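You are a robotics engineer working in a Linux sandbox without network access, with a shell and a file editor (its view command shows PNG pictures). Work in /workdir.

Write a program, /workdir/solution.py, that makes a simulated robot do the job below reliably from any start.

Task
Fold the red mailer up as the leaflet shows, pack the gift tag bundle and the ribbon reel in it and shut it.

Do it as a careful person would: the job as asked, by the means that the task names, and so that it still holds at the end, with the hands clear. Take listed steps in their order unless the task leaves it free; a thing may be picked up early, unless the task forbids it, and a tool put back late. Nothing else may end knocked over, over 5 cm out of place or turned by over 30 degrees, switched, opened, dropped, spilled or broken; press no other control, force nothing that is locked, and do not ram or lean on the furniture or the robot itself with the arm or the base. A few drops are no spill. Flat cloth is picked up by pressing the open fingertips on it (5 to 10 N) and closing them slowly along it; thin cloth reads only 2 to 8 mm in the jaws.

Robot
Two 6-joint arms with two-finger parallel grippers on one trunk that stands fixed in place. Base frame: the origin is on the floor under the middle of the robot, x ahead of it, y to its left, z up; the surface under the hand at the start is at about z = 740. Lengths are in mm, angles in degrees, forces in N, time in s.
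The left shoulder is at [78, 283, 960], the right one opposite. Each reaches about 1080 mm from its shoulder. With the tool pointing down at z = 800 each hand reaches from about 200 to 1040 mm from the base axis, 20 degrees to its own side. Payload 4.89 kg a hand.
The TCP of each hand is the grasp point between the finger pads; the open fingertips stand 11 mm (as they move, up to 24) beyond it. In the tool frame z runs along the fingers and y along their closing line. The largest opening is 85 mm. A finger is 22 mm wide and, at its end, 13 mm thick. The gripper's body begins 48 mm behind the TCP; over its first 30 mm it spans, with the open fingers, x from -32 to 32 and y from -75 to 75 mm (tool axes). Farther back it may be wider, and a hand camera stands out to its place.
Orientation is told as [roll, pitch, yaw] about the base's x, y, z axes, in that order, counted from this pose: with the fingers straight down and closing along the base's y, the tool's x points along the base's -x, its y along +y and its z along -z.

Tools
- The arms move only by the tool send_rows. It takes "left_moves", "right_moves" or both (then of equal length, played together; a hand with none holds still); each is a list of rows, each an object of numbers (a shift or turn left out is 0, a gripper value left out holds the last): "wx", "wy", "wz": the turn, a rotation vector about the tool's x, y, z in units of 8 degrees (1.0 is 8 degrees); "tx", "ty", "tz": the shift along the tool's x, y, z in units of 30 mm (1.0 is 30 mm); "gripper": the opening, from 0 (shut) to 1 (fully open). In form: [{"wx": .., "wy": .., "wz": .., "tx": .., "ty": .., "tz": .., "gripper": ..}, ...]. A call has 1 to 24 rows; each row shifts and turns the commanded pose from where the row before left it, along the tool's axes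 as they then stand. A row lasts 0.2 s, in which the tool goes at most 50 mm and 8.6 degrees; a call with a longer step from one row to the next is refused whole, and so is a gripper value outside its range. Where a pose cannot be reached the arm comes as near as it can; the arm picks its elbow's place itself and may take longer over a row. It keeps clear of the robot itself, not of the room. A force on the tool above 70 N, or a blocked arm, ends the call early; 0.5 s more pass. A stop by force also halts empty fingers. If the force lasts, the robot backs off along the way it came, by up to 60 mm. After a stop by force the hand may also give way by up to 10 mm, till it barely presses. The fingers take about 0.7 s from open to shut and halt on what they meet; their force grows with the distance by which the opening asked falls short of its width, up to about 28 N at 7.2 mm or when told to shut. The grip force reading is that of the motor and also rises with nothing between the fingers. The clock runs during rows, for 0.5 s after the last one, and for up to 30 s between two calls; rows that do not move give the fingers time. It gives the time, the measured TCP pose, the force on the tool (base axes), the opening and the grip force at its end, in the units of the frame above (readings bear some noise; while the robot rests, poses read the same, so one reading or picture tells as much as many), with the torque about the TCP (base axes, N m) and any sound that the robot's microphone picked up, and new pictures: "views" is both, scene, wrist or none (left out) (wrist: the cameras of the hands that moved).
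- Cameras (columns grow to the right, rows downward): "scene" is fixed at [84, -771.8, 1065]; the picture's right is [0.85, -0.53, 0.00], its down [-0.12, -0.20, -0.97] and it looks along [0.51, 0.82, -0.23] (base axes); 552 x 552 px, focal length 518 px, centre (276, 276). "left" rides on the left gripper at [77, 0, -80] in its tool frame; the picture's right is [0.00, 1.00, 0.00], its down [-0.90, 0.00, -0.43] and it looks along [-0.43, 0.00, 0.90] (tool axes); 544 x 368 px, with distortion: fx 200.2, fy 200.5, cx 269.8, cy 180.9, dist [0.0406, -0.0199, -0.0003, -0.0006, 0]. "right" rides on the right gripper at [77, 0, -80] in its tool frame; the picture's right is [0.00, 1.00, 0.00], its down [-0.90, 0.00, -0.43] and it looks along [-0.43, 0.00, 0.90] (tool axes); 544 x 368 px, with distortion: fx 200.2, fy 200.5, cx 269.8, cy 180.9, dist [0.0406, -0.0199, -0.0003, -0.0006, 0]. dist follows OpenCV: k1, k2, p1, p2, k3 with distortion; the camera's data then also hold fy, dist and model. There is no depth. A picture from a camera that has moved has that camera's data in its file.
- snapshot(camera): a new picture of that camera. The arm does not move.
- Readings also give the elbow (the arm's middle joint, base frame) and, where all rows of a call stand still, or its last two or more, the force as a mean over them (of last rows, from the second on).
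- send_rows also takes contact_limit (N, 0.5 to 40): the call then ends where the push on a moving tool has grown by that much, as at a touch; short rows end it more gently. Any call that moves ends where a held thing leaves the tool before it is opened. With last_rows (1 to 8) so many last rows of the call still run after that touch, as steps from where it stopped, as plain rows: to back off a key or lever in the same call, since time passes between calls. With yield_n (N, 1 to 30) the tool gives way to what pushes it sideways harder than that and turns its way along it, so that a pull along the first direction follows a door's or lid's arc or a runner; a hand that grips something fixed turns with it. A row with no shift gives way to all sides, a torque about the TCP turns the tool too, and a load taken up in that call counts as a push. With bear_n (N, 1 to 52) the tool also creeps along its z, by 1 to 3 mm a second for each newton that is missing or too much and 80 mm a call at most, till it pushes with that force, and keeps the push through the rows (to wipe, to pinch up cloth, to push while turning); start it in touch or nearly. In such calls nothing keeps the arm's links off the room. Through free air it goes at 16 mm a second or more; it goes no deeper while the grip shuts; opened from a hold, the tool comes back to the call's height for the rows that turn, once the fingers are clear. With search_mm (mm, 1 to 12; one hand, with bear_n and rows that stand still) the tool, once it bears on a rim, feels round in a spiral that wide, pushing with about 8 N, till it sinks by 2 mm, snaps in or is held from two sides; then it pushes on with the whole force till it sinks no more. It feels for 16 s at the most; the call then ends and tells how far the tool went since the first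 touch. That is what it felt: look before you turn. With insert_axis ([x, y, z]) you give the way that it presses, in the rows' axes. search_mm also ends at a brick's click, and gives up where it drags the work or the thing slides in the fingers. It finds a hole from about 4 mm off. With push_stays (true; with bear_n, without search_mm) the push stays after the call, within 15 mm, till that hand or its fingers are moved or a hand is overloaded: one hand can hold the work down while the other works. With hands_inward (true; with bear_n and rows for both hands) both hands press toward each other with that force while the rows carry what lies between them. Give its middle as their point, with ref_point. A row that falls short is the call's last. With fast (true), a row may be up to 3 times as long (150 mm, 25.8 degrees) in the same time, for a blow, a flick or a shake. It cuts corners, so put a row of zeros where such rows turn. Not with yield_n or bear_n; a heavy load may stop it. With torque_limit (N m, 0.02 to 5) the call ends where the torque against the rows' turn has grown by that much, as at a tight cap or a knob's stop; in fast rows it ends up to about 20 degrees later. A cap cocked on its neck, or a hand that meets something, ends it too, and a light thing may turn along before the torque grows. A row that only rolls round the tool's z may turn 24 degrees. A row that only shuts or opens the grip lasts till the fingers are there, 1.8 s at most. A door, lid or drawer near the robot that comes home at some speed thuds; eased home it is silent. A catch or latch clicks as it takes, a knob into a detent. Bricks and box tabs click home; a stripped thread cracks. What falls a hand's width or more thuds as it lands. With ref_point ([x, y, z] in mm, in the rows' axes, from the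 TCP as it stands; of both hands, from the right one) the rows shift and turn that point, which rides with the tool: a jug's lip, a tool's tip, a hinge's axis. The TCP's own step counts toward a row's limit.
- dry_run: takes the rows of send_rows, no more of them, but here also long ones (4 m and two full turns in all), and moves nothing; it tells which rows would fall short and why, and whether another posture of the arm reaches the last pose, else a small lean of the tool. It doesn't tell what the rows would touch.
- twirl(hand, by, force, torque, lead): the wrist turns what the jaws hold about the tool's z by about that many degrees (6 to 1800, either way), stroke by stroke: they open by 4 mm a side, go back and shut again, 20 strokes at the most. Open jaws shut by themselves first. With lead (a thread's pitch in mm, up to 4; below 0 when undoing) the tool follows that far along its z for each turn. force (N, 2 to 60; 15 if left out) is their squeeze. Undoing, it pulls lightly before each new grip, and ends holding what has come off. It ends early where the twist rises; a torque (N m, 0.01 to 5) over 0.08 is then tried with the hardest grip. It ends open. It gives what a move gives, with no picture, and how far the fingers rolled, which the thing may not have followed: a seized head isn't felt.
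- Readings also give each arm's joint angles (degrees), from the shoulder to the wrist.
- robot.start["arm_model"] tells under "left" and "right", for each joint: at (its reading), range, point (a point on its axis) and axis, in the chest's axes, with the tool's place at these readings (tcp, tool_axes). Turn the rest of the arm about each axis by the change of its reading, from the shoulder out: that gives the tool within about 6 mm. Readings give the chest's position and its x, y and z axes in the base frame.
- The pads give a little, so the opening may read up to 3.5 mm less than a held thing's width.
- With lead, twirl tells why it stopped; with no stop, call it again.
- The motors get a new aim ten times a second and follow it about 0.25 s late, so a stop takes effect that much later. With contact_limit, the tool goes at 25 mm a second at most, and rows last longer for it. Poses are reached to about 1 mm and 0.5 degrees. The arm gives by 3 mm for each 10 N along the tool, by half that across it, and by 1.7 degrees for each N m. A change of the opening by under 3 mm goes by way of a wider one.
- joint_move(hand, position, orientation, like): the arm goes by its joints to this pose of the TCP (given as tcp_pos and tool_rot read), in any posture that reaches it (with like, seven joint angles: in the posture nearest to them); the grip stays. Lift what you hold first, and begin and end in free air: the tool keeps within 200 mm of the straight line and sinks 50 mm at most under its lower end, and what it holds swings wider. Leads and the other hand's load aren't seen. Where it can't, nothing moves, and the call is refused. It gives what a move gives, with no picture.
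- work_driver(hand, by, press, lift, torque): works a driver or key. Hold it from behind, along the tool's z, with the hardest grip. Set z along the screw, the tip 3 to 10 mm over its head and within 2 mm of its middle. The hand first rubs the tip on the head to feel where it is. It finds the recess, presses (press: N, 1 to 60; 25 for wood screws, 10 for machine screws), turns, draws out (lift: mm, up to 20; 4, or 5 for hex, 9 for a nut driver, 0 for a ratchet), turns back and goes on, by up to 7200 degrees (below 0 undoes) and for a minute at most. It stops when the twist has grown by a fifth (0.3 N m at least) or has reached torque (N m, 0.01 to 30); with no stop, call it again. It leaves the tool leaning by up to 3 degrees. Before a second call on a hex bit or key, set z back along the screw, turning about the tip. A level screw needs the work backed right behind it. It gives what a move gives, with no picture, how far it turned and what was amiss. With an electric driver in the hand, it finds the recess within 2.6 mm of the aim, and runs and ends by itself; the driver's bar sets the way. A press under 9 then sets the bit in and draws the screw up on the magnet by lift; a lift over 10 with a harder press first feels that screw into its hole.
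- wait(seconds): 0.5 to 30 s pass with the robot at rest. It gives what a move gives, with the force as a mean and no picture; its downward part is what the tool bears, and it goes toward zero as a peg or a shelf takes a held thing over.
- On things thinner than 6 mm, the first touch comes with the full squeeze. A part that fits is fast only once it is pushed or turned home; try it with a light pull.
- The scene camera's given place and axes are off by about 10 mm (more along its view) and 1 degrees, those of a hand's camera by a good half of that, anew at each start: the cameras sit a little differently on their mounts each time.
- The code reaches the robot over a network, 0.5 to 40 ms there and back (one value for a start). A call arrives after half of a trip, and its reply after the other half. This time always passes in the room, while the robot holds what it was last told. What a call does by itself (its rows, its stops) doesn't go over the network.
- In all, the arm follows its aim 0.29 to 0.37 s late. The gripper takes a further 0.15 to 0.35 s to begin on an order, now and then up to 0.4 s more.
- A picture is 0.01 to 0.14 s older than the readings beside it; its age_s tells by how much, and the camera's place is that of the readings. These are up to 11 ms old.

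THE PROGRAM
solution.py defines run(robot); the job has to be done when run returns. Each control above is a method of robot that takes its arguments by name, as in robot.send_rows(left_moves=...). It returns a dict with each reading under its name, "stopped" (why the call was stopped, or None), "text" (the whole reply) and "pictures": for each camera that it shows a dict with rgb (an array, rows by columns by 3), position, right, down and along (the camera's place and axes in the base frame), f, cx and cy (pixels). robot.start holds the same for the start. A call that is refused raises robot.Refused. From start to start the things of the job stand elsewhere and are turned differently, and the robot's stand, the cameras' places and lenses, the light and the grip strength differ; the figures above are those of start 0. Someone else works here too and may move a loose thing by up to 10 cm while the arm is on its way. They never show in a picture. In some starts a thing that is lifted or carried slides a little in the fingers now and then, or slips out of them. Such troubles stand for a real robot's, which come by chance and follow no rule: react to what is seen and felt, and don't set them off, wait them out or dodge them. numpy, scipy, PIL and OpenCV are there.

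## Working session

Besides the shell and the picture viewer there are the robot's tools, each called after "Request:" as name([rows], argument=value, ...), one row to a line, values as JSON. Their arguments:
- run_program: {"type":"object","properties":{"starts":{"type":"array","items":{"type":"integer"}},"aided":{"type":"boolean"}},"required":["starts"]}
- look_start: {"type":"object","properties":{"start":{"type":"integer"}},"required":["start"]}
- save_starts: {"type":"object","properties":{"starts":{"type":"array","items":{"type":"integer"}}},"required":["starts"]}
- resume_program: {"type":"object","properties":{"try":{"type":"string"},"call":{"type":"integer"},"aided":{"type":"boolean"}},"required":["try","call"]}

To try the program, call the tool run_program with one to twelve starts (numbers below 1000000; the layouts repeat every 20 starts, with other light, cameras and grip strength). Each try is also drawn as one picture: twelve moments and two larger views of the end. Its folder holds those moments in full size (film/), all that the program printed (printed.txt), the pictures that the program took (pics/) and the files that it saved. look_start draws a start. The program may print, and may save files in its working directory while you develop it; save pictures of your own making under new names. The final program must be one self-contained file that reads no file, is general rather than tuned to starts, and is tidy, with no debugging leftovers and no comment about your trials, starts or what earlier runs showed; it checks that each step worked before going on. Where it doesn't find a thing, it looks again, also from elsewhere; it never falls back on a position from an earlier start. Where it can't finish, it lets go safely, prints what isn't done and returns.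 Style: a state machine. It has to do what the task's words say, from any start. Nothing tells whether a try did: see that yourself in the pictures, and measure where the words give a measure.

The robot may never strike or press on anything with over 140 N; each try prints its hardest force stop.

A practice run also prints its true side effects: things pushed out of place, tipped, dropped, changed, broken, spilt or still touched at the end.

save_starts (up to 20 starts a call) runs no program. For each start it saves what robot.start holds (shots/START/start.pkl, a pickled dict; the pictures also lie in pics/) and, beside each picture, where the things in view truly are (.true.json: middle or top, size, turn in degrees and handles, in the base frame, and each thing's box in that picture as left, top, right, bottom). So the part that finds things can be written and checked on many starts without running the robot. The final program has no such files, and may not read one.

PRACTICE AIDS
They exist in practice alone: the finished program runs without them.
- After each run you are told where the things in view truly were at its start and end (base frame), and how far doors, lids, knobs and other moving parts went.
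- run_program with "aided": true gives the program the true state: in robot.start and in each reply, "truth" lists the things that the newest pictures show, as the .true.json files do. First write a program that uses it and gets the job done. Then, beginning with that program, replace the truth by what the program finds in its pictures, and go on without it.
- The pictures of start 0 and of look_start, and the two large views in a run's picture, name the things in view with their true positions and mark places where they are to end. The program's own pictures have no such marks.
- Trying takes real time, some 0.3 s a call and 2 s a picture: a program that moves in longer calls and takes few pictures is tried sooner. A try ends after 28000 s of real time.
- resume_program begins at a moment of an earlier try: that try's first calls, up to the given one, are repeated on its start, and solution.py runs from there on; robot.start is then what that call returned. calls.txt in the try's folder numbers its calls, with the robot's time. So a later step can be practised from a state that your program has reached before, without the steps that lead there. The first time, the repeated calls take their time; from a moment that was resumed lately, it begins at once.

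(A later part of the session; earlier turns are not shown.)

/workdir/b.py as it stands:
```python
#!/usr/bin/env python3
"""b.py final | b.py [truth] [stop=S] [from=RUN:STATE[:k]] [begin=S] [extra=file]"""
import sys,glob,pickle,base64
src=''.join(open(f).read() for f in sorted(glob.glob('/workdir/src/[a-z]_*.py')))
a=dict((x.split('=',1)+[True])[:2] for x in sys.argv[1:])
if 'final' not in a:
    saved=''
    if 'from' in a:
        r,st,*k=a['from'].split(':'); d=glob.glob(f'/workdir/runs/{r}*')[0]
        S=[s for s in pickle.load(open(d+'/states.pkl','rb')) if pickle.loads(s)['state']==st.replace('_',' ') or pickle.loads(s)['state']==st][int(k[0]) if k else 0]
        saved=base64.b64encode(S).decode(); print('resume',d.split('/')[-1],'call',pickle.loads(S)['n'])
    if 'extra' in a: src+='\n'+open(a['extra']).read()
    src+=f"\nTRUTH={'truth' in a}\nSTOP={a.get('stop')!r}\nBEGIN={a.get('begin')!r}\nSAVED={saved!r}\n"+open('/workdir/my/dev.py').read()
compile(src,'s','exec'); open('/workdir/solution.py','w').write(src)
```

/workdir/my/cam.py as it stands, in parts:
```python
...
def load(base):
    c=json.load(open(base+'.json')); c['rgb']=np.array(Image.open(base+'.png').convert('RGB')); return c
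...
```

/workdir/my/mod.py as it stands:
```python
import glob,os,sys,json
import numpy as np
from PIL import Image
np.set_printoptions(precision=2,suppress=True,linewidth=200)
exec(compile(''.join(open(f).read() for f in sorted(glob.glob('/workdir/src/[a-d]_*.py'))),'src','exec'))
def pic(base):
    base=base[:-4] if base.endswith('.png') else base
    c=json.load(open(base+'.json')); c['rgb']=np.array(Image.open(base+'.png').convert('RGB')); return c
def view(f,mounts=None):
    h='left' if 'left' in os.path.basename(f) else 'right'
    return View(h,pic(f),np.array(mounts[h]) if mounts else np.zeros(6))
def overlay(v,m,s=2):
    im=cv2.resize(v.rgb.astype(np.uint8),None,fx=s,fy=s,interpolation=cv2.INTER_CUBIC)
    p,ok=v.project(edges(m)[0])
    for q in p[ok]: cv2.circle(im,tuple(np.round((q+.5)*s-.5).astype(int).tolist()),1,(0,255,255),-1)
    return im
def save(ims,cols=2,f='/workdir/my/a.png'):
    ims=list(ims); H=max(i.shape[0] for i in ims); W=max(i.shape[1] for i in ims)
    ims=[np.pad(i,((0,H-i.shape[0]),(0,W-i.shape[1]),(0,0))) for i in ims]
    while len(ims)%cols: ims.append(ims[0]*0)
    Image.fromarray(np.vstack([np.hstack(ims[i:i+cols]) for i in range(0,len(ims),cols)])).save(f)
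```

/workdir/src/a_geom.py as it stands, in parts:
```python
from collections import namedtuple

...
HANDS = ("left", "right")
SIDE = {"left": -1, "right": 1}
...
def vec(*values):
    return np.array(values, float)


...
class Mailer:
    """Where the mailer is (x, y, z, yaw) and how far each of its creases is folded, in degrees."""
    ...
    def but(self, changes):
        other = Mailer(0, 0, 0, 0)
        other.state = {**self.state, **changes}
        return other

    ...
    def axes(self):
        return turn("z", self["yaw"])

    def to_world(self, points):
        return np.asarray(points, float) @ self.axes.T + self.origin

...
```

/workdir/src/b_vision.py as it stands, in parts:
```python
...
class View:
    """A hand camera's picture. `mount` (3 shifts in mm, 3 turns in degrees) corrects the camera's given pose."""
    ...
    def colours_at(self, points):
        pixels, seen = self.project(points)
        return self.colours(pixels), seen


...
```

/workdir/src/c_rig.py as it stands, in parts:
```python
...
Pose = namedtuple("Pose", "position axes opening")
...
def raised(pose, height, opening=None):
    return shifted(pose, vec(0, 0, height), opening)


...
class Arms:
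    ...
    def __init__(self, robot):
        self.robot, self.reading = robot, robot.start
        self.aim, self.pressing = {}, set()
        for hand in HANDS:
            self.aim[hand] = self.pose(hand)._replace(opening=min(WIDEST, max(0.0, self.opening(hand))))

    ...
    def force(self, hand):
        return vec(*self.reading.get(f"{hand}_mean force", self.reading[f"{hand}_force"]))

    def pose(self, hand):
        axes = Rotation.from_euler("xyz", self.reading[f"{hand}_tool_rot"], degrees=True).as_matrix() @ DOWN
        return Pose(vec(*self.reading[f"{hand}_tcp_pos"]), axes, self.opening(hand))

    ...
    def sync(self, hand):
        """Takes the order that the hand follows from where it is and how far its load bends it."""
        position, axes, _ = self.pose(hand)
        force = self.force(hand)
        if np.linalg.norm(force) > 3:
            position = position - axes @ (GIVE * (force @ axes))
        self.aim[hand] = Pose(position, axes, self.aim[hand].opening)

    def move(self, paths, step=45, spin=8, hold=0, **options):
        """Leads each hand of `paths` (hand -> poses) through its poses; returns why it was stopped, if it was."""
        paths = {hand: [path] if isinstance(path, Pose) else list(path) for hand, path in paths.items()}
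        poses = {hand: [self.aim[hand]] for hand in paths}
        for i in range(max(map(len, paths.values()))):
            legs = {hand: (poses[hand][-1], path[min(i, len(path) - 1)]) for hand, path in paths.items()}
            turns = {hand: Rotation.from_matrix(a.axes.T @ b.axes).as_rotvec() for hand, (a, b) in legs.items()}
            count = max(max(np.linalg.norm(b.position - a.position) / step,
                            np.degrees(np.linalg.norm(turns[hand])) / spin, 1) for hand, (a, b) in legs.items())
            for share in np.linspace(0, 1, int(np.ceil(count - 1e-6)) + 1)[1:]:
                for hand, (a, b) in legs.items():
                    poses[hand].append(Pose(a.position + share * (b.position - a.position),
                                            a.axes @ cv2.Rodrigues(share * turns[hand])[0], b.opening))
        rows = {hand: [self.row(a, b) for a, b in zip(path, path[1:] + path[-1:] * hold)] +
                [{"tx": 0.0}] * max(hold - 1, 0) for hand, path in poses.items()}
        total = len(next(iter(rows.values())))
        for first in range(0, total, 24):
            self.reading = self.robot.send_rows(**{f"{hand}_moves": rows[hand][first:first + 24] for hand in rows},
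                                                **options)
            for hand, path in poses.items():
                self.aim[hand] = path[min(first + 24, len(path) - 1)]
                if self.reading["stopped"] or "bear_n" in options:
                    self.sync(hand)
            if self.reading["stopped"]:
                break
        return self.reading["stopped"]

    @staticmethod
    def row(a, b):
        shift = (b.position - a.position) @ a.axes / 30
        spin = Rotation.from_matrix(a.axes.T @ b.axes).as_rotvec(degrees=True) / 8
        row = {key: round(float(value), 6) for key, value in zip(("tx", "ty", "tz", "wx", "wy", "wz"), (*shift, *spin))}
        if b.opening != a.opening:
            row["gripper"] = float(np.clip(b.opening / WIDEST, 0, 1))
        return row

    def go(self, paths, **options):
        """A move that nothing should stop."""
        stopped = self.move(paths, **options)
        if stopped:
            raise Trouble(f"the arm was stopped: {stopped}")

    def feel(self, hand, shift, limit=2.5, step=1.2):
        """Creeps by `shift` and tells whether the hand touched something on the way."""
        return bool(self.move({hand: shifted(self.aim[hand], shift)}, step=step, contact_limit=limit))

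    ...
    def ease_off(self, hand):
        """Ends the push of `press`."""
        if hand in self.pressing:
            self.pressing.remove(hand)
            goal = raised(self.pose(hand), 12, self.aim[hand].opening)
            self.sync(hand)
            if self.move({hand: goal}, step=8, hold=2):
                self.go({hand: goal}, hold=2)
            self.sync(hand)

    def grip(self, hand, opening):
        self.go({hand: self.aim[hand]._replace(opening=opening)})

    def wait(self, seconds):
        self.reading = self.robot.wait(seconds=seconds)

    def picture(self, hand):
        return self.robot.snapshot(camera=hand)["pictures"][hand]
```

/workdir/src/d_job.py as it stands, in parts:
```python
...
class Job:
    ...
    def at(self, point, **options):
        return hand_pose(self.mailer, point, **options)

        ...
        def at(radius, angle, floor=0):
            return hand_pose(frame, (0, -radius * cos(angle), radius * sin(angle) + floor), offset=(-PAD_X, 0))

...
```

Request:
resume_program(try="025_start17", call=116, aided=true)

```text
start 17: the program ran to its end; ended at 388 s after 43 calls; force stops 0; side effects: none; picture: runs/030_start17/film.png
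truly, at the start (base frame, mm): red mailer middle [630.0, -1.0, 741.0], turned -81.0 degrees; gift tag bundle middle [768.0, 221.0, 748.0], turned 45.0 degrees; red mailer inside top [634.0, 0.0, 742.0], turned -81.0 degrees; ribbon reel middle [583.0, -248.0, 749.0], turned 157.0 degrees; red mailer left inner wall middle [604.0, 167.0, 741.0], turned to -0.0 degrees (shut 90.0, open 0.0); red mailer right inner wall middle [655.0, -170.0, 741.0], turned to -0.0 degrees (shut 90.0, open 0.0); red mailer left wall top middle [608.0, 138.0, 741.0], turned to -0.0 degrees (shut 90.0, open 0.0); red mailer right wall top middle [651.0, -140.0, 741.0], turned to -0.0 degrees (shut 90.0, open 0.0); red mailer left outer wall middle [613.0, 107.0, 741.0], turned to -0.0 degrees (shut 90.0, open 0.0); red mailer right outer wall middle [646.0, -109.0, 741.0], turned to -0.0 degrees (shut 90.0, open 0.0); red mailer left back ear middle [691.0, 110.0, 741.0], turned to 0.0 degrees (shut 90.0, open 0.0); red mailer left front ear middle [537.0, 87.0, 741.0], turned to -0.0 degrees (shut 90.0, open 0.0); red mailer right back ear middle [722.0, -89.0, 741.0], turned to 0.0 degrees (shut 90.0, open 0.0); red mailer right front ear middle [568.0, -112.0, 741.0], turned to -0.0 degrees (shut 90.0, open 0.0); red mailer left lid wing middle [773.0, 115.0, 741.0], turned to 0.0 degrees (shut 90.0, open 0.0); red mailer right lid wing middle [801.0, -70.0, 741.0], turned to 0.0 degrees (shut 90.0, open 0.0)
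truly, at the end (base frame, mm): red mailer middle [515.0, 0.0, 741.0], turned -90.0 degrees; gift tag bundle middle [506.0, 330.0, 748.0], turned 0.0 degrees; red mailer inside top [519.0, 0.0, 742.0], turned -90.0 degrees; ribbon reel middle [507.0, -310.0, 749.0], turned 157.0 degrees; red mailer right lid wing middle [579.0, -92.0, 848.0], turned to 21.7 degrees (shut 90.0, open 0.0); red mailer left lid wing middle [586.0, 94.0, 847.0], turned to 0.7 degrees (shut 90.0, open 0.0); red mailer tuck flap middle [600.0, 1.0, 920.0], turned to 0.3 degrees (shut 90.0, open 0.0); red mailer right inner wall middle [515.0, -91.0, 799.0], turned to 86.1 degrees (shut 90.0, open 0.0); red mailer lid middle [586.0, 1.0, 846.0], turned to 0.6 degrees (shut 90.0, open 0.0); red mailer right wall top middle [515.0, -116.0, 788.0], turned to 24.0 degrees (shut 90.0, open 0.0); red mailer left back ear middle [549.0, 80.0, 772.0], turned to 88.0 degrees (shut 90.0, open 0.0); red mailer right back ear middle [549.0, -79.0, 772.0], turned to 85.9 degrees (shut 90.0, open 0.0); red mailer right outer wall middle [515.0, -98.0, 763.0], turned to 51.5 degrees (shut 90.0, open 0.0); red mailer right front ear middle [484.0, -78.0, 769.0], turned to 90.0 degrees (shut 90.0, open 0.0); red mailer left front ear middle [484.0, 77.0, 769.0], turned to 95.6 degrees (shut 90.0, open 0.0); red mailer left wall top middle [514.0, 141.0, 741.0], turned to -0.3 degrees (shut 90.0, open 0.0)
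truly, parts that move: red mailer left inner wall turns from 90 (shut) to 0 (open) degrees: -0 at the start, -0 to 0.3 on the way, 0.3 at the end; red mailer right inner wall turns from 90 (shut) to 0 (open) degrees: -0 at the start, -0 to 155.9 on the way, 86.1 at the end; red mailer left wall top turns from 90 (shut) to 0 (open) degrees: -0 at the start, -0.3 to -0 on the way, -0.3 at the end; red mailer right wall top turns from 90 (shut) to 0 (open) degrees: -0 at the start, -0 to 52 on the way, 24 at the end; red mailer left outer wall turns from 90 (shut) to 0 (open) degrees: -0 at the start, -0 to 0.3 on the way, 0.2 at the end; red mailer right outer wall turns from 90 (shut) to 0 (open) degrees: -0 at the start, -0 to 90.8 on the way, 51.5 at the end; red mailer left back ear turns from 90 (shut) to 0 (open) degrees: 0 at the start, 0 to 88.1 on the way, 88 at the end; red mailer left front ear turns from 90 (shut) to 0 (open) degrees: -0 at the start, -0 to 95.8 on the way, 95.6 at the end
== x at call 116
#117 311s travel<hold_front L(-40,-55,32.0)o36
#118 313s grip<hold_front L(-39,-53,31.0)o2
#119 317s travel<crease_inner R(215,-31,45.7)o0
   locate #121 126 0.4s err(-1.2,0.1,-0.0) 
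#122 318s pry<crease_inner R(214,-28,3.7)o0
#123 320s feel<pry R(213,-29,-0.4)o0 STOP
#124 321s pry<crease_inner R(209,-30,-0.4)o0 F(2.7,0.4,0.2) M[514, 1, 741, -90, 0]
#125 322s pry<crease_inner R(209,-30,-0.5)o0 F(7.0,1.0,0.2)
#126 324s pry<crease_inner R(212,-31,-0.2)o0
#127 327s pry<crease_inner R(211,-30,16.5)o0 RI=7
#128 332s crease_inner<roll_side R(114,-30,7.3)o0 F(0.2,0.0,1.4) RI=156 RT=18
#129 334s crease_inner<roll_side R(114,-30,7.3)o0
#130 336s crease_inner<roll_side R(169,-30,74.5)o0 RI=87 RT=6
#131 340s lift_outer<roll_side R(140,-14,28.2)o36
#132 341s grip<lift_outer R(141,-14,26.9)o2
#133 346s lift_outer<roll_side R(128,-12,51.8)o2 RI=79 RO=25
#134 347s grip<let_go R(128,-12,52.5)o30
#135 348s let_go<lift_outer R(113,-10,95.6)o30
#136 350s lock_side<roll_side R(130,-4,37.1)o85
#137 352s lock_side<roll_side R(94,-3,38.4)o85
#138 354s lock_side<roll_side R(89,-4,49.2)o85 RO=34
#139 356s lock_side<roll_side R(82,-4,59.8)o85 RO=45
#140 357s lock_side<roll_side R(73,-4,66.7)o85 RO=58
#141 359s lock_side<roll_side R(61,-4,72.2)o85 RO=74
#142 361s lock_side<roll_side R(49,-4,73.9)o85 RO=88
#143 363s lock_side<roll_side R(64,-4,63.5)o50
#144 365s lock_side<roll_side R(61,-4,56.9)o46 RI=84
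#145 366s lock_side<roll_side R(60,-4,50.9)o42 RI=97 RO=90
#146 368s lock_side<roll_side R(63,-4,44.1)o38 RI=109 RT=8
#147 370s lock_side<roll_side R(65,-4,37.0)o32 RI=121
#148 372s lock_side<roll_side R(69,-4,30.7)o25 F(1.5,-0.0,1.1) RI=130 RT=15 RFE=93
#149 374s lock_side<roll_side R(73,-4,27.7)o17 F(1.3,-0.4,4.9) RI=127 RT=31 RFE=92
#150 376s lock_side<roll_side R(76,-3,25.9)o12 F(-0.0,-0.5,3.7) RT=42
#151 378s grip<lock_side R(79,-3,25.7)o6 F(4.2,0.1,3.0) RT=52 RFE=90
#152 380s wait<lock_side L(-39,-53,30.9)o2 F(-3.9,-0.6,0.3) R(79,-3,25.7)o6 F(4.8,0.2,3.0) back=79
#153 381s grip<let_go R(75,-4,24.7)o24 RI=122 RT=37
#154 382s let_go<lock_side R(78,-3,76.5)o24 RI=86 RT=24 RO=52 RBE=86
#155 384s grip<let_go L(-40,-54,32.1)o35
#156 385s let_go<roll_side L(-64,-56,75.9)o35 F(1.0,0.6,0.6)
#157 388s travel<inspect L(-126,10,239.2)o85 R(124,10,239.6)o85
   locate #159 526 0.5s err(-1.1,-1.5,-0.1) RFE:97/90 RBE:90/86 RT:28/24 RI:77/86
TRUE RI=86 RT=24 RO=52 LBE=88 LFE=96 RBE=86 RFE=90 RW=22 front=86 back=79
```

```bash
cd /workdir && cat > my/x.py <<'E'
def x(self):
    hand,s='right',1
    self.arms.aim={h:self.arms.pose(h)._replace(opening=0) for h in HANDS}; self.mailer=self.arms.robot.m
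    self.arms.grip(hand,10)
    P=lambda y,z,l: self.at((s*77.5,y,z),lean=l,toward=-90,opening=10)
    self.arms.go({hand:[P(0,26,0),P(22,28,35)]},hold=3,spin=5)
    self.arms.feel(hand,vec(0,0,-20),limit=4)
    for i in range(3):
        self.arms.go({hand:raised(self.arms.aim[hand],-1.5)},hold=4)
    self.arms.grip(hand,0)
    self.arms.wait(1)
    self.arms.picture('left')
    self.arms.grip(hand,24)
    self.arms.go({hand:raised(self.arms.aim[hand],60)},hold=4)
Job.x=x
E
./b.py truth from=025:roll_side begin=x extra=my/x.py
```

```text
resume 025_start17 call 116
```

Request:
resume_program(try="030_start17", call=152, aided=true)

```text
start 17: the program crashed; ended at 383 s after 2 calls; force stops 0; side effects: gift mailer front is still touched; gift mailer right side is still touched; gift mailer right inner is still touched; picture: runs/031_start17/film.png
truly, at the start (base frame, mm): red mailer middle [630.0, -1.0, 741.0], turned -81.0 degrees; gift tag bundle middle [768.0, 221.0, 748.0], turned 45.0 degrees; red mailer inside top [634.0, 0.0, 742.0], turned -81.0 degrees; ribbon reel middle [583.0, -248.0, 749.0], turned 157.0 degrees; red mailer left inner wall middle [604.0, 167.0, 741.0], turned to -0.0 degrees (shut 90.0, open 0.0); red mailer right inner wall middle [655.0, -170.0, 741.0], turned to -0.0 degrees (shut 90.0, open 0.0); red mailer left wall top middle [608.0, 138.0, 741.0], turned to -0.0 degrees (shut 90.0, open 0.0); red mailer right wall top middle [651.0, -140.0, 741.0], turned to -0.0 degrees (shut 90.0, open 0.0); red mailer left outer wall middle [613.0, 107.0, 741.0], turned to -0.0 degrees (shut 90.0, open 0.0); red mailer right outer wall middle [646.0, -109.0, 741.0], turned to -0.0 degrees (shut 90.0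, open 0.0); red mailer left back ear middle [691.0, 110.0, 741.0], turned to 0.0 degrees (shut 90.0, open 0.0); red mailer left front ear middle [537.0, 87.0, 741.0], turned to -0.0 degrees (shut 90.0, open 0.0); red mailer right back ear middle [722.0, -89.0, 741.0], turned to 0.0 degrees (shut 90.0, open 0.0); red mailer right front ear middle [568.0, -112.0, 741.0], turned to -0.0 degrees (shut 90.0, open 0.0); red mailer left lid wing middle [773.0, 115.0, 741.0], turned to 0.0 degrees (shut 90.0, open 0.0); red mailer right lid wing middle [801.0, -70.0, 741.0], turned to 0.0 degrees (shut 90.0, open 0.0)
truly, at the end (base frame, mm): red mailer middle [516.0, 1.0, 742.0], turned -89.0 degrees; gift tag bundle middle [506.0, 330.0, 748.0], turned 0.0 degrees; red mailer inside top [520.0, 1.0, 743.0], turned -89.0 degrees; ribbon reel middle [507.0, -310.0, 749.0], turned 157.0 degrees; red mailer right wall top middle [516.0, -77.0, 800.0], turned to 45.1 degrees (shut 90.0, open 0.0); red mailer right inner wall middle [516.0, -72.0, 774.0], turned to 126.6 degrees (shut 90.0, open 0.0); red mailer right outer wall middle [517.0, -79.0, 770.0], turned to 90.4 degrees (shut 90.0, open 0.0); red mailer right front ear middle [486.0, -77.0, 770.0], turned to 90.1 degrees (shut 90.0, open 0.0); red mailer right back ear middle [551.0, -77.0, 772.0], turned to 89.9 degrees (shut 90.0, open 0.0); red mailer left front ear middle [484.0, 77.0, 770.0], turned to 95.6 degrees (shut 90.0, open 0.0); red mailer front wall middle [463.0, 1.0, 769.0], turned to 86.3 degrees (shut 90.0, open 0.0); red mailer right lid wing middle [579.0, -90.0, 850.0], turned to 21.7 degrees (shut 90.0, open 0.0); red mailer left outer wall middle [515.0, 111.0, 742.0], turned to 0.2 degrees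 (shut 90.0, open 0.0); red mailer left back ear middle [549.0, 81.0, 772.0], turned to 88.0 degrees (shut 90.0, open 0.0); red mailer back wall middle [572.0, 2.0, 770.0], turned to 79.0 degrees (shut 90.0, open 0.0); red mailer left wall top middle [515.0, 141.0, 742.0], turned to -0.3 degrees (shut 90.0, open 0.0)
truly, parts that move: red mailer left inner wall turns from 90 (shut) to 0 (open) degrees: -0 at the start, -0 to 0.3 on the way, 0.3 at the end; red mailer right inner wall turns from 90 (shut) to 0 (open) degrees: -0 at the start, -0 to 155.9 on the way, 126.6 at the end; red mailer left wall top turns from 90 (shut) to 0 (open) degrees: -0 at the start, -0.3 to -0 on the way, -0.3 at the end; red mailer right wall top turns from 90 (shut) to 0 (open) degrees: -0 at the start, -0 to 52 on the way, 45.1 at the end; red mailer left outer wall turns from 90 (shut) to 0 (open) degrees: -0 at the start, -0 to 0.3 on the way, 0.2 at the end; red mailer right outer wall turns from 90 (shut) to 0 (open) degrees: -0 at the start, -0 to 90.8 on the way, 90.4 at the end; red mailer left back ear turns from 90 (shut) to 0 (open) degrees: 0 at the start, 0 to 88.1 on the way, 88 at the end; red mailer left front ear turns from 90 (shut) to 0 (open) degrees: -0 at the start, -0 to 95.8 on the way, 95.6 at the end
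== x at call 116
#117 382s grip<x R(76,-4,24.4)o11 F(1.4,0.2,0.8) RT=44
#118 383s x R(76,3,25.3)o11 F(2.1,1.9,0.2) STOP:stopped in row 5 (right hand): the held thing left the tool; the commanded pose is now the measured one
TRUE RI=127 RT=45 RO=90 LBE=88 LFE=96 RBE=90 RFE=90 RW=22 front=86 back=79
Traceback (most recent call last):
  File "solution.py", line 965, in run
    state = job.step(state)
  File "solution.py", line 507, in step
    return getattr(self, state)()
           ~~~~~~~~~~~~~~~~~~~~^^
  File "solution.py", line 812, in x
    self.arms.go({hand:[P(0,26,0),P(22,28,35)]},hold=3,spin=5)
    ~~~~~~~~~~~~^^^^^^^^^^^^^^^^^^^^^^^^^^^^^^^^^^^^^^^^^^^^^^
  File "solution.py", line 436, in go
    raise Trouble(f"the arm was stopped: {stopped}")
<run_path>.Trouble: the arm was stopped: stopped in row 5 (right hand): the held thing left the tool; the commanded pose is now the measured one
```

```bash
cd /workdir && python3 - <<'E'
s=open('src/c_rig.py').read()
a=s.index("    def move(self"); b=s.index("    @staticmethod\n    def row")
s=s[:a]+'''    def plan(self, paths, step, spin):
        """The hands' poses row by row, beginning with their present ones."""
        paths = {hand: [path] if isinstance(path, Pose) else list(path) for hand, path in paths.items()}
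        poses = {hand: [self.aim[hand]] for hand in paths}
        for i in range(max(map(len, paths.values()))):
            legs = {hand: (poses[hand][-1], path[min(i, len(path) - 1)]) for hand, path in paths.items()}
            turns = {hand: Rotation.from_matrix(a.axes.T @ b.axes).as_rotvec() for hand, (a, b) in legs.items()}
            count = max(max(np.linalg.norm(b.position - a.position) / step,
                            np.degrees(np.linalg.norm(turns[hand])) / spin, 1) for hand, (a, b) in legs.items())
            for share in np.linspace(0, 1, int(np.ceil(count - 1e-6)) + 1)[1:]:
                for hand, (a, b) in legs.items():
                    poses[hand].append(Pose(a.position + share * (b.position - a.position),
                                            a.axes @ cv2.Rodrigues(share * turns[hand])[0], b.opening))
        return poses

    def move(self, paths, step=45, spin=8, hold=0, **options):
        """Leads each hand of `paths` (hand -> poses) through its poses; returns why it was stopped, if it was."""
        poses = {hand: path + path[-1:] * hold for hand, path in self.plan(paths, step, spin).items()}
        total = len(next(iter(poses.values()))) - 1
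        for first in range(0, total, 24):
            parts = {hand: path[first:first + 25] for hand, path in poses.items()}
            rows = {f"{hand}_moves": list(map(self.row, part, part[1:])) for hand, part in parts.items()}
            self.reading = self.robot.send_rows(**rows, **options)
            stopped = self.reading["stopped"]
            row = re.search(r"row (\\d+)", stopped or "")
            done = min(first + (int(row[1]) if row else 24), total)
            for hand, path in poses.items():
                self.aim[hand] = path[done]
                if stopped or "bear_n" in options:
                    self.sync(hand)
            if stopped and "left the tool" in stopped and not self.laden:
                return self.move({hand: path[done:] for hand, path in poses.items()}, step, spin, **options)
            if stopped:
                return stopped
        return None

'''+s[b:]
s=s.replace("self.aim, self.pressing = {}, set()","self.aim, self.pressing, self.laden = {}, set(), False")
s=s.replace('''            goal = raised(self.pose(hand), 12, self.aim[hand].opening)
            self.sync(hand)
            if self.move({hand: goal}, step=8, hold=2):
                self.go({hand: goal}, hold=2)
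''','''            self.sync(hand)
            self.go({hand: raised(self.pose(hand), 12, self.aim[hand].opening)}, step=8, hold=2)
''')
open('src/c_rig.py','w').write(s)
s=open('src/a_geom.py').read()
s=s.replace("from collections import namedtuple","import re\nfrom collections import namedtuple")
open('src/a_geom.py','w').write(s)
E
./b.py truth from=025:roll_side begin=x extra=my/x.py
```

```text
resume 025_start17 call 116
```

Request:
resume_program(try="030_start17", call=152, aided=true)

```text
start 17: the program ran to its end; ended at 400 s after 12 calls; force stops 0; side effects: gift mailer front is still touched; gift mailer right inner is still touched; picture: runs/032_start17/film.png
truly, at the start (base frame, mm): red mailer middle [630.0, -1.0, 741.0], turned -81.0 degrees; gift tag bundle middle [768.0, 221.0, 748.0], turned 45.0 degrees; red mailer inside top [634.0, 0.0, 742.0], turned -81.0 degrees; ribbon reel middle [583.0, -248.0, 749.0], turned 157.0 degrees; red mailer left inner wall middle [604.0, 167.0, 741.0], turned to -0.0 degrees (shut 90.0, open 0.0); red mailer right inner wall middle [655.0, -170.0, 741.0], turned to -0.0 degrees (shut 90.0, open 0.0); red mailer left wall top middle [608.0, 138.0, 741.0], turned to -0.0 degrees (shut 90.0, open 0.0); red mailer right wall top middle [651.0, -140.0, 741.0], turned to -0.0 degrees (shut 90.0, open 0.0); red mailer left outer wall middle [613.0, 107.0, 741.0], turned to -0.0 degrees (shut 90.0, open 0.0); red mailer right outer wall middle [646.0, -109.0, 741.0], turned to -0.0 degrees (shut 90.0, open 0.0); red mailer left back ear middle [691.0, 110.0, 741.0], turned to 0.0 degrees (shut 90.0, open 0.0); red mailer left front ear middle [537.0, 87.0, 741.0], turned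 to -0.0 degrees (shut 90.0, open 0.0); red mailer right back ear middle [722.0, -89.0, 741.0], turned to 0.0 degrees (shut 90.0, open 0.0); red mailer right front ear middle [568.0, -112.0, 741.0], turned to -0.0 degrees (shut 90.0, open 0.0); red mailer left lid wing middle [773.0, 115.0, 741.0], turned to 0.0 degrees (shut 90.0, open 0.0); red mailer right lid wing middle [801.0, -70.0, 741.0], turned to 0.0 degrees (shut 90.0, open 0.0)
truly, at the end (base frame, mm): red mailer middle [517.0, 2.0, 741.0], turned -89.0 degrees; gift tag bundle middle [506.0, 330.0, 748.0], turned 0.0 degrees; red mailer inside top [521.0, 2.0, 742.0], turned -89.0 degrees; ribbon reel middle [507.0, -310.0, 749.0], turned 157.0 degrees; red mailer right inner wall middle [518.0, -83.0, 799.0], turned to 85.4 degrees (shut 90.0, open 0.0); red mailer left front ear middle [485.0, 77.0, 770.0], turned to 95.6 degrees (shut 90.0, open 0.0); red mailer right wall top middle [518.0, -110.0, 792.0], turned to 26.3 degrees (shut 90.0, open 0.0); red mailer front wall middle [464.0, 1.0, 770.0], turned to 85.6 degrees (shut 90.0, open 0.0); red mailer right lid wing middle [580.0, -90.0, 849.0], turned to 21.7 degrees (shut 90.0, open 0.0); red mailer right back ear middle [552.0, -78.0, 771.0], turned to 86.1 degrees (shut 90.0, open 0.0); red mailer right outer wall middle [518.0, -95.0, 765.0], turned to 57.3 degrees (shut 90.0, open 0.0); red mailer right front ear middle [487.0, -77.0, 770.0], turned to 90.0 degrees (shut 90.0, open 0.0); red mailer left outer wall middle [515.0, 111.0, 741.0], turned to 0.2 degrees (shut 90.0, open 0.0); red mailer left back ear middle [550.0, 81.0, 771.0], turned to 87.9 degrees (shut 90.0, open 0.0); red mailer lid middle [587.0, 2.0, 846.0], turned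 to 0.1 degrees (shut 90.0, open 0.0); red mailer back wall middle [573.0, 2.0, 769.0], turned to 79.9 degrees (shut 90.0, open 0.0)
truly, parts that move: red mailer left inner wall turns from 90 (shut) to 0 (open) degrees: -0 at the start, -0 to -0 on the way, -0 at the end; red mailer right inner wall turns from 90 (shut) to 0 (open) degrees: -0 at the start, -0 to 127.4 on the way, 85.4 at the end; red mailer left wall top turns from 90 (shut) to 0 (open) degrees: -0 at the start, -0.3 to -0 on the way, -0.3 at the end; red mailer right wall top turns from 90 (shut) to 0 (open) degrees: -0 at the start, -0 to 53.6 on the way, 26.3 at the end; red mailer left outer wall turns from 90 (shut) to 0 (open) degrees: -0 at the start, -0 to 0.2 on the way, 0.2 at the end; red mailer right outer wall turns from 90 (shut) to 0 (open) degrees: -0 at the start, -0 to 90.4 on the way, 57.3 at the end; red mailer left back ear turns from 90 (shut) to 0 (open) degrees: 0 at the start, 0 to 88 on the way, 87.9 at the end; red mailer left front ear turns from 90 (shut) to 0 (open) degrees: -0 at the start, -0 to 95.6 on the way, 95.6 at the end
== x at call 116
#117 382s grip<x R(76,-4,24.4)o11 F(1.4,0.2,0.8) RT=44
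#118 383s x R(76,1,25.5)o11 F(1.8,1.7,0.5) STOP:stopped in row 4 (right hand): the held thing left the tool; the commanded pose is now the measured one
#119 386s x R(77,16,28.4)o10 F(-1.0,-1.5,1.3) RT=47 M[518, 2, 741, -89, 0]
#120 389s feel<x R(77,17,15.5)o10 F(0.9,1.0,-0.2) STOP RT=48
#121 390s x R(77,17,14.9)o10
#122 392s x R(77,17,13.9)o10 F(0.1,0.1,1.6) RI=126
#123 394s x R(77,17,12.0)o10 F(0.3,-0.2,1.4)
#124 396s grip<x R(79,17,12.1)o6 F(2.0,0.4,0.3) RT=53
#125 397s wait<x L(-39,-54,31.3)o2 F(-4.0,-0.4,-0.3) R(79,17,12.1)o6 F(4.0,0.2,0.0)
#127 398s grip<x R(77,17,12.6)o24 RI=124 RT=44
#128 400s x R(78,19,71.7)o24 RI=85 RT=26 RO=57 RBE=86
TRUE RI=85 RT=26 RO=57 LBE=88 LFE=96 RBE=86 RFE=90 RW=22 front=86 back=80
```

```bash
cd /workdir && ls runs/032*/pics runs/032*/film | tail -22; python3 - <<'E'
from PIL import Image
import glob
f=sorted(glob.glob('/workdir/runs/032*/film/*'))
im=Image.open(f[-2]); print(f[-2],im.size)
E
```

```text
runs/032_start17/film:
00_378s.png
01_378s.png
02_378s.png
03_398s.png
04_398s.png
05_398s.png
06_398s.png
07_398s.png
08_398s.png
09_400s.png
10_400s.png
11_400s.png

runs/032_start17/pics:
205_left.json
205_left.png
/workdir/runs/032_start17/film/10_400s.png (640, 400)
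```

View /workdir/runs/032_start17/film.png

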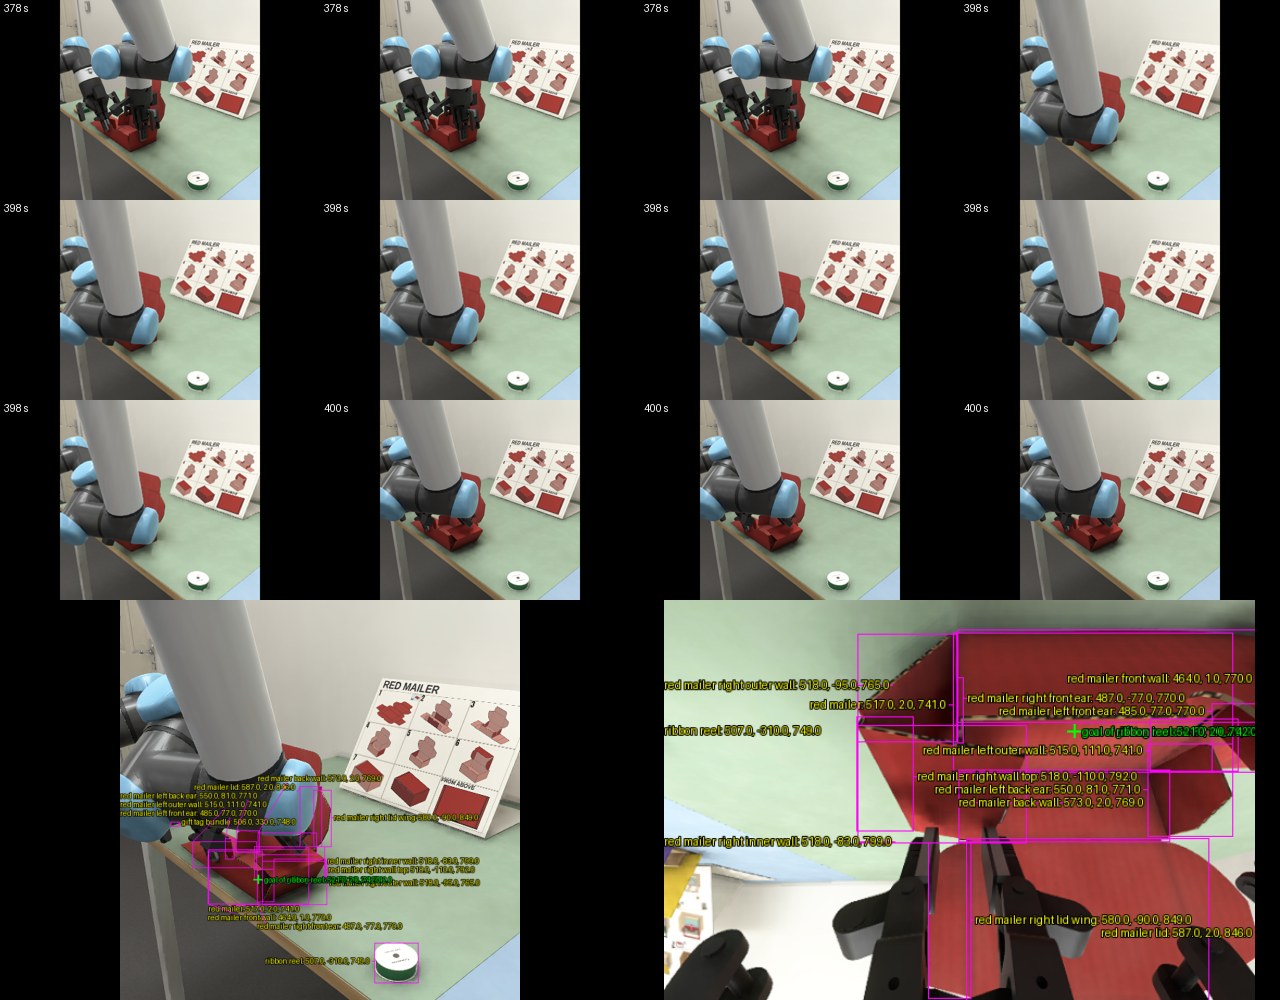

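```bash
cd /workdir && cat > my/x.py <<'E'
def x(self):
    hand,s='right',1
    self.arms.aim={h:self.arms.pose(h)._replace(opening=0) for h in HANDS}; self.mailer=self.arms.robot.m
    self.arms.grip(hand,10)
    P=lambda y,z,l,o=10: self.at((s*78.5,y,z),lean=l,toward=-90,opening=o)
    self.arms.go({hand:[P(-4,14,0)]},hold=3,spin=5)
    self.arms.grip(hand,0)
    for i in range(5):
        self.arms.go({hand:raised(self.arms.aim[hand],-3)},hold=4)
    self.arms.go({hand:raised(self.arms.aim[hand],5)},hold=4)
    self.arms.grip(hand,10)
    self.arms.go({hand:[P(0,26,0),P(24,26,45)]},hold=3,spin=5)
    for i in range(5):
        self.arms.go({hand:raised(self.arms.aim[hand],-3)},hold=4)
        if self.arms.force(hand)[2]>25: break
    self.arms.grip(hand,0)
    self.arms.wait(1)
    self.arms.grip(hand,24)
    self.arms.go({hand:raised(self.arms.aim[hand],60)},hold=4)
Job.x=x
E
./b.py truth from=025:roll_side begin=x extra=my/x.py
```

```text
resume 025_start17 call 116
```

Request:
resume_program(try="030_start17", call=152, aided=true)

```text
start 17: the program ran to its end; ended at 416 s after 21 calls; force stops 0; side effects: gift mailer front is still touched; picture: runs/033_start17/film.png
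truly, at the start (base frame, mm): red mailer middle [630.0, -1.0, 741.0], turned -81.0 degrees; gift tag bundle middle [768.0, 221.0, 748.0], turned 45.0 degrees; red mailer inside top [634.0, 0.0, 742.0], turned -81.0 degrees; ribbon reel middle [583.0, -248.0, 749.0], turned 157.0 degrees; red mailer left inner wall middle [604.0, 167.0, 741.0], turned to -0.0 degrees (shut 90.0, open 0.0); red mailer right inner wall middle [655.0, -170.0, 741.0], turned to -0.0 degrees (shut 90.0, open 0.0); red mailer left wall top middle [608.0, 138.0, 741.0], turned to -0.0 degrees (shut 90.0, open 0.0); red mailer right wall top middle [651.0, -140.0, 741.0], turned to -0.0 degrees (shut 90.0, open 0.0); red mailer left outer wall middle [613.0, 107.0, 741.0], turned to -0.0 degrees (shut 90.0, open 0.0); red mailer right outer wall middle [646.0, -109.0, 741.0], turned to -0.0 degrees (shut 90.0, open 0.0); red mailer left back ear middle [691.0, 110.0, 741.0], turned to 0.0 degrees (shut 90.0, open 0.0); red mailer left front ear middle [537.0, 87.0, 741.0], turned to -0.0 degrees (shut 90.0, open 0.0); red mailer right back ear middle [722.0, -89.0, 741.0], turned to 0.0 degrees (shut 90.0, open 0.0); red mailer right front ear middle [568.0, -112.0, 741.0], turned to -0.0 degrees (shut 90.0, open 0.0); red mailer left lid wing middle [773.0, 115.0, 741.0], turned to 0.0 degrees (shut 90.0, open 0.0); red mailer right lid wing middle [801.0, -70.0, 741.0], turned to 0.0 degrees (shut 90.0, open 0.0)
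truly, at the end (base frame, mm): red mailer middle [515.0, 1.0, 741.0], turned -90.0 degrees; ribbon reel middle [507.0, -310.0, 749.0], turned 157.0 degrees; red mailer right inner wall middle [515.0, -90.0, 798.0], turned to 83.8 degrees (shut 90.0, open 0.0); red mailer left front ear middle [484.0, 77.0, 769.0], turned to 95.6 degrees (shut 90.0, open 0.0); red mailer front wall middle [462.0, 0.0, 769.0], turned to 86.2 degrees (shut 90.0, open 0.0); red mailer right lid wing middle [575.0, -92.0, 849.0], turned to 21.7 degrees (shut 90.0, open 0.0); red mailer right wall top middle [515.0, -116.0, 788.0], turned to 27.8 degrees (shut 90.0, open 0.0); red mailer right back ear middle [548.0, -79.0, 771.0], turned to 86.3 degrees (shut 90.0, open 0.0); red mailer right outer wall middle [515.0, -98.0, 763.0], turned to 51.6 degrees (shut 90.0, open 0.0); red mailer right front ear middle [484.0, -78.0, 769.0], turned to 89.5 degrees (shut 90.0, open 0.0); red mailer left back ear middle [548.0, 80.0, 771.0], turned to 87.9 degrees (shut 90.0, open 0.0); red mailer left outer wall middle [515.0, 110.0, 741.0], turned to 0.2 degrees (shut 90.0, open 0.0); red mailer lid middle [582.0, 1.0, 847.0], turned to 0.2 degrees (shut 90.0, open 0.0); red mailer back wall middle [570.0, 1.0, 769.0], turned to 80.9 degrees (shut 90.0, open 0.0); red mailer left wall top middle [515.0, 141.0, 741.0], turned to -0.3 degrees (shut 90.0, open 0.0); red mailer tuck flap middle [594.0, 1.0, 921.0], turned to 0.2 degrees (shut 90.0, open 0.0)
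truly, parts that move: red mailer left inner wall turns from 90 (shut) to 0 (open) degrees: -0 at the start, -0 to -0 on the way, -0 at the end; red mailer right inner wall turns from 90 (shut) to 0 (open) degrees: -0 at the start, -0 to 127.4 on the way, 83.8 at the end; red mailer left wall top turns from 90 (shut) to 0 (open) degrees: -0 at the start, -0.3 to -0 on the way, -0.3 at the end; red mailer right wall top turns from 90 (shut) to 0 (open) degrees: -0 at the start, -0 to 55.9 on the way, 27.8 at the end; red mailer left outer wall turns from 90 (shut) to 0 (open) degrees: -0 at the start, -0 to 0.2 on the way, 0.2 at the end; red mailer right outer wall turns from 90 (shut) to 0 (open) degrees: -0 at the start, -0 to 90.5 on the way, 51.6 at the end; red mailer left back ear turns from 90 (shut) to 0 (open) degrees: 0 at the start, 0 to 88 on the way, 87.9 at the end; red mailer left front ear turns from 90 (shut) to 0 (open) degrees: -0 at the start, -0 to 95.6 on the way, 95.6 at the end
== x at call 116
#117 382s grip<x R(76,-4,24.4)o11 F(1.4,0.2,0.8) RT=44
#118 383s x R(76,-3,16.5)o11 F(3.0,0.3,7.0) STOP:stopped in row 4 (right hand): the held thing left the tool; the commanded pose is now the measured one RT=46
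#119 384s x R(76,-3,16.5)o10 M[514, 0, 741, -90, 0]
#120 386s grip<x R(79,-4,16.3)o6 RT=53
#121 387s x R(79,-3,16.0)o6 F(2.5,0.8,3.8)
#122 389s x R(79,-3,15.9)o6 F(4.3,-0.4,11.5)
#123 391s x R(78,-3,15.9)o6 F(5.5,-2.3,19.4)
#124 392s x R(78,-3,15.8)o6 F(6.3,-4.2,26.4) RI=125 RT=54
#125 394s x R(78,-3,15.7)o6 F(7.8,-5.6,33.7)
#126 395s x R(78,-3,15.8)o6 F(4.3,-5.1,22.3) M[515, 2, 741, -90, 0]
#127 398s grip<x R(77,-3,15.7)o10 RT=49 back=80 M[515, 0, 741, -90, 0]
#128 401s x R(77,23,29.0)o10 RT=47
#129 403s x R(77,24,26.0)o10
#130 404s x R(77,24,22.7)o10
#131 406s x R(77,24,19.4)o10
#132 408s x R(77,24,18.6)o10 F(-0.2,0.2,3.1) RT=49
#133 409s x R(77,24,17.5)o10 F(0.5,0.0,11.3) RI=121 RT=54
#134 411s grip<x R(79,25,17.3)o6 F(-0.3,1.2,11.2) RI=124 RT=56
#135 413s wait<x L(-38,-53,31.4)o2 F(-0.0,-2.0,0.9) R(79,25,17.3)o6 F(-0.3,1.4,10.8)
#136 414s grip<x R(79,24,18.3)o24 F(0.7,0.4,2.5) RI=119 RT=50
#137 416s x R(77,23,75.1)o24 RI=84 RT=28 RO=52 RBE=86
TRUE RI=84 RT=28 RO=52 LBE=88 LFE=96 RBE=86 RFE=90 RW=22 front=86 back=81
```

```bash
cd /workdir && cat > my/x.py <<'E'
def x(self):
    hand,s='right',1
    self.arms.aim={h:self.arms.pose(h)._replace(opening=0) for h in HANDS}; self.mailer=self.arms.robot.m
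    self.arms.grip(hand,10)
    P=lambda y,z,l,o=10: self.at((s*78.5,y,z),lean=l,toward=-90,opening=o)
    self.arms.go({hand:[P(0,26,0),P(26,26,45),P(26,19,45)]},hold=3,spin=5)
    for i in range(8):
        self.arms.go({hand:raised(self.arms.aim[hand],-2)},hold=4)
        print(vec(*self.arms.reading['right_ft_torque'])*100@self.mailer.axes)
        if self.arms.force(hand)[2]>28: break
    self.arms.grip(hand,0)
    self.arms.wait(1)
    self.arms.grip(hand,24)
    self.arms.go({hand:raised(self.arms.aim[hand],60)},hold=4)
Job.x=x
E
./b.py truth from=025:roll_side begin=x extra=my/x.py
```

```text
resume 025_start17 call 116
```

Request:
resume_program(try="030_start17", call=152, aided=true)

```text
start 17: the program ran to its end; ended at 406 s after 15 calls; force stops 0; side effects: gift mailer front is still touched; gift mailer right side is still touched; picture: runs/034_start17/film.png
truly, at the start (base frame, mm): red mailer middle [630.0, -1.0, 741.0], turned -81.0 degrees; gift tag bundle middle [768.0, 221.0, 748.0], turned 45.0 degrees; red mailer inside top [634.0, 0.0, 742.0], turned -81.0 degrees; ribbon reel middle [583.0, -248.0, 749.0], turned 157.0 degrees; red mailer left inner wall middle [604.0, 167.0, 741.0], turned to -0.0 degrees (shut 90.0, open 0.0); red mailer right inner wall middle [655.0, -170.0, 741.0], turned to -0.0 degrees (shut 90.0, open 0.0); red mailer left wall top middle [608.0, 138.0, 741.0], turned to -0.0 degrees (shut 90.0, open 0.0); red mailer right wall top middle [651.0, -140.0, 741.0], turned to -0.0 degrees (shut 90.0, open 0.0); red mailer left outer wall middle [613.0, 107.0, 741.0], turned to -0.0 degrees (shut 90.0, open 0.0); red mailer right outer wall middle [646.0, -109.0, 741.0], turned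 to -0.0 degrees (shut 90.0, open 0.0); red mailer left back ear middle [691.0, 110.0, 741.0], turned to 0.0 degrees (shut 90.0, open 0.0); red mailer left front ear middle [537.0, 87.0, 741.0], turned to -0.0 degrees (shut 90.0, open 0.0); red mailer right back ear middle [722.0, -89.0, 741.0], turned to 0.0 degrees (shut 90.0, open 0.0); red mailer right front ear middle [568.0, -112.0, 741.0], turned to -0.0 degrees (shut 90.0, open 0.0); red mailer left lid wing middle [773.0, 115.0, 741.0], turned to 0.0 degrees (shut 90.0, open 0.0); red mailer right lid wing middle [801.0, -70.0, 741.0], turned to 0.0 degrees (shut 90.0, open 0.0)
truly, at the end (base frame, mm): red mailer middle [516.0, 1.0, 741.0], turned -90.0 degrees; ribbon reel middle [507.0, -310.0, 749.0], turned 157.0 degrees; red mailer right wall top middle [517.0, -86.0, 800.0], turned to 39.3 degrees (shut 90.0, open 0.0); red mailer right inner wall middle [517.0, -59.0, 791.0], turned to 81.0 degrees (shut 90.0, open 0.0); red mailer left front ear middle [485.0, 77.0, 770.0], turned to 95.6 degrees (shut 90.0, open 0.0); red mailer right outer wall middle [517.0, -83.0, 770.0], turned to 83.0 degrees (shut 90.0, open 0.0); red mailer front wall middle [463.0, 0.0, 769.0], turned to 85.8 degrees (shut 90.0, open 0.0); red mailer right back ear middle [550.0, -78.0, 771.0], turned to 88.1 degrees (shut 90.0, open 0.0); red mailer right lid wing middle [575.0, -91.0, 849.0], turned to 21.7 degrees (shut 90.0, open 0.0); red mailer right front ear middle [486.0, -78.0, 770.0], turned to 89.4 degrees (shut 90.0, open 0.0); red mailer left back ear middle [548.0, 80.0, 771.0], turned to 87.9 degrees (shut 90.0, open 0.0); red mailer left outer wall middle [515.0, 110.0, 742.0], turned to 0.2 degrees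 (shut 90.0, open 0.0); red mailer lid middle [582.0, 1.0, 847.0], turned to 0.4 degrees (shut 90.0, open 0.0); red mailer back wall middle [571.0, 1.0, 770.0], turned to 82.0 degrees (shut 90.0, open 0.0); red mailer left wall top middle [515.0, 141.0, 742.0], turned to -0.3 degrees (shut 90.0, open 0.0); red mailer left lid wing middle [581.0, 95.0, 849.0], turned to 0.7 degrees (shut 90.0, open 0.0)
truly, parts that move: red mailer left inner wall turns from 90 (shut) to 0 (open) degrees: -0 at the start, -0 to -0 on the way, -0 at the end; red mailer right inner wall turns from 90 (shut) to 0 (open) degrees: -0 at the start, -0 to 127.4 on the way, 81 at the end; red mailer left wall top turns from 90 (shut) to 0 (open) degrees: -0 at the start, -0.3 to -0 on the way, -0.3 at the end; red mailer right wall top turns from 90 (shut) to 0 (open) degrees: -0 at the start, -0 to 75.5 on the way, 39.3 at the end; red mailer left outer wall turns from 90 (shut) to 0 (open) degrees: -0 at the start, -0 to 0.2 on the way, 0.2 at the end; red mailer right outer wall turns from 90 (shut) to 0 (open) degrees: -0 at the start, -0 to 90.4 on the way, 83 at the end; red mailer left back ear turns from 90 (shut) to 0 (open) degrees: 0 at the start, 0 to 88 on the way, 87.9 at the end; red mailer left front ear turns from 90 (shut) to 0 (open) degrees: -0 at the start, -0 to 95.6 on the way, 95.6 at the end
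== x at call 116
#117 382s grip<x R(76,-4,24.4)o11 F(1.4,0.2,0.8) RT=44
#118 383s x R(76,3,24.9)o11 F(1.3,1.6,0.4) STOP:stopped in row 4 (right hand): the held thing left the tool; the commanded pose is now the measured one
#119 386s x R(77,23,19.7)o10 F(0.1,-0.3,2.3) RT=48
#120 388s x R(77,23,18.7)o10 F(0.4,0.2,3.6)
[-7.  3.  2.]
#121 389s x R(77,23,18.1)o10 F(-0.5,-1.0,8.2) RI=126
[-15.  -3.  -5.]
#122 391s x R(77,23,17.8)o10 F(0.6,0.5,12.2) RI=124 RT=51 back=80
[-44.  -6.  -2.]
#123 393s x R(77,23,17.3)o10 F(-1.0,-1.4,15.3) RI=122 RT=53
[-60. -10.  -6.]
#124 394s x R(77,22,16.7)o10 F(-0.2,-0.1,18.2) RI=117 RT=59
[-74.  -7.  -5.]
#125 396s x R(77,22,15.4)o10 F(0.6,0.9,22.2) RI=105 RT=71
[-84.  -8.  -6.]
#126 398s x R(77,22,14.9)o10 F(-0.6,-0.3,26.0) RI=100 RT=75
[-97. -11. -13.]
#127 399s x R(77,22,14.5)o10 F(-0.8,-0.0,31.6)
[-122.  -10.  -10.]
#128 400s grip<x R(78,22,14.6)o9 F(-0.8,-0.1,30.4) RI=105
#129 402s wait<x L(-39,-53,31.7)o2 F(-1.7,-0.6,0.3) R(78,22,14.7)o7 F(3.8,-0.9,30.3) back=82
#130 404s grip<x R(78,22,16.0)o24 F(0.6,-0.2,2.5) RI=102 RT=67
#131 406s x R(76,25,64.0)o24 RI=81 RT=39 RO=83 RBE=88
TRUE RI=81 RT=39 RO=83 LBE=88 LFE=96 RBE=88 RFE=89 RW=22 front=86 back=82
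```

```bash
cd /workdir && python3 - <<'E'
exec(open('/workdir/my/mod.py').read())
import pickle
L=pickle.load(open('runs/030_start17/log.pkl','rb'))+pickle.load(open('runs/026_start17/log.pkl','rb'))[:1]
ims=[]
for e in (L[0],L[2]):
    m=Mailer(0,0,0,0).but(e['truth'])
    for h,p in e['views']:
        v=View(h,p,e['mounts'][h]); s=SIDE[h]
        X,Y=np.meshgrid(np.arange(50,215,.25)*s,np.arange(60,-60,-.25))
        rgb,seen=v.colours_at(m.to_world(np.stack([X,Y,0*X+1.6],-1)))
        im=(np.clip(rgb*1.3,0,255)*seen[...,None]).astype(np.uint8)
        for x in range(60,215,10): cv2.line(im,((x-50)*4,0),((x-50)*4,8),(255,255,255))
        ims.append(im)
save(ims)
E
```

```text
(no output)
```

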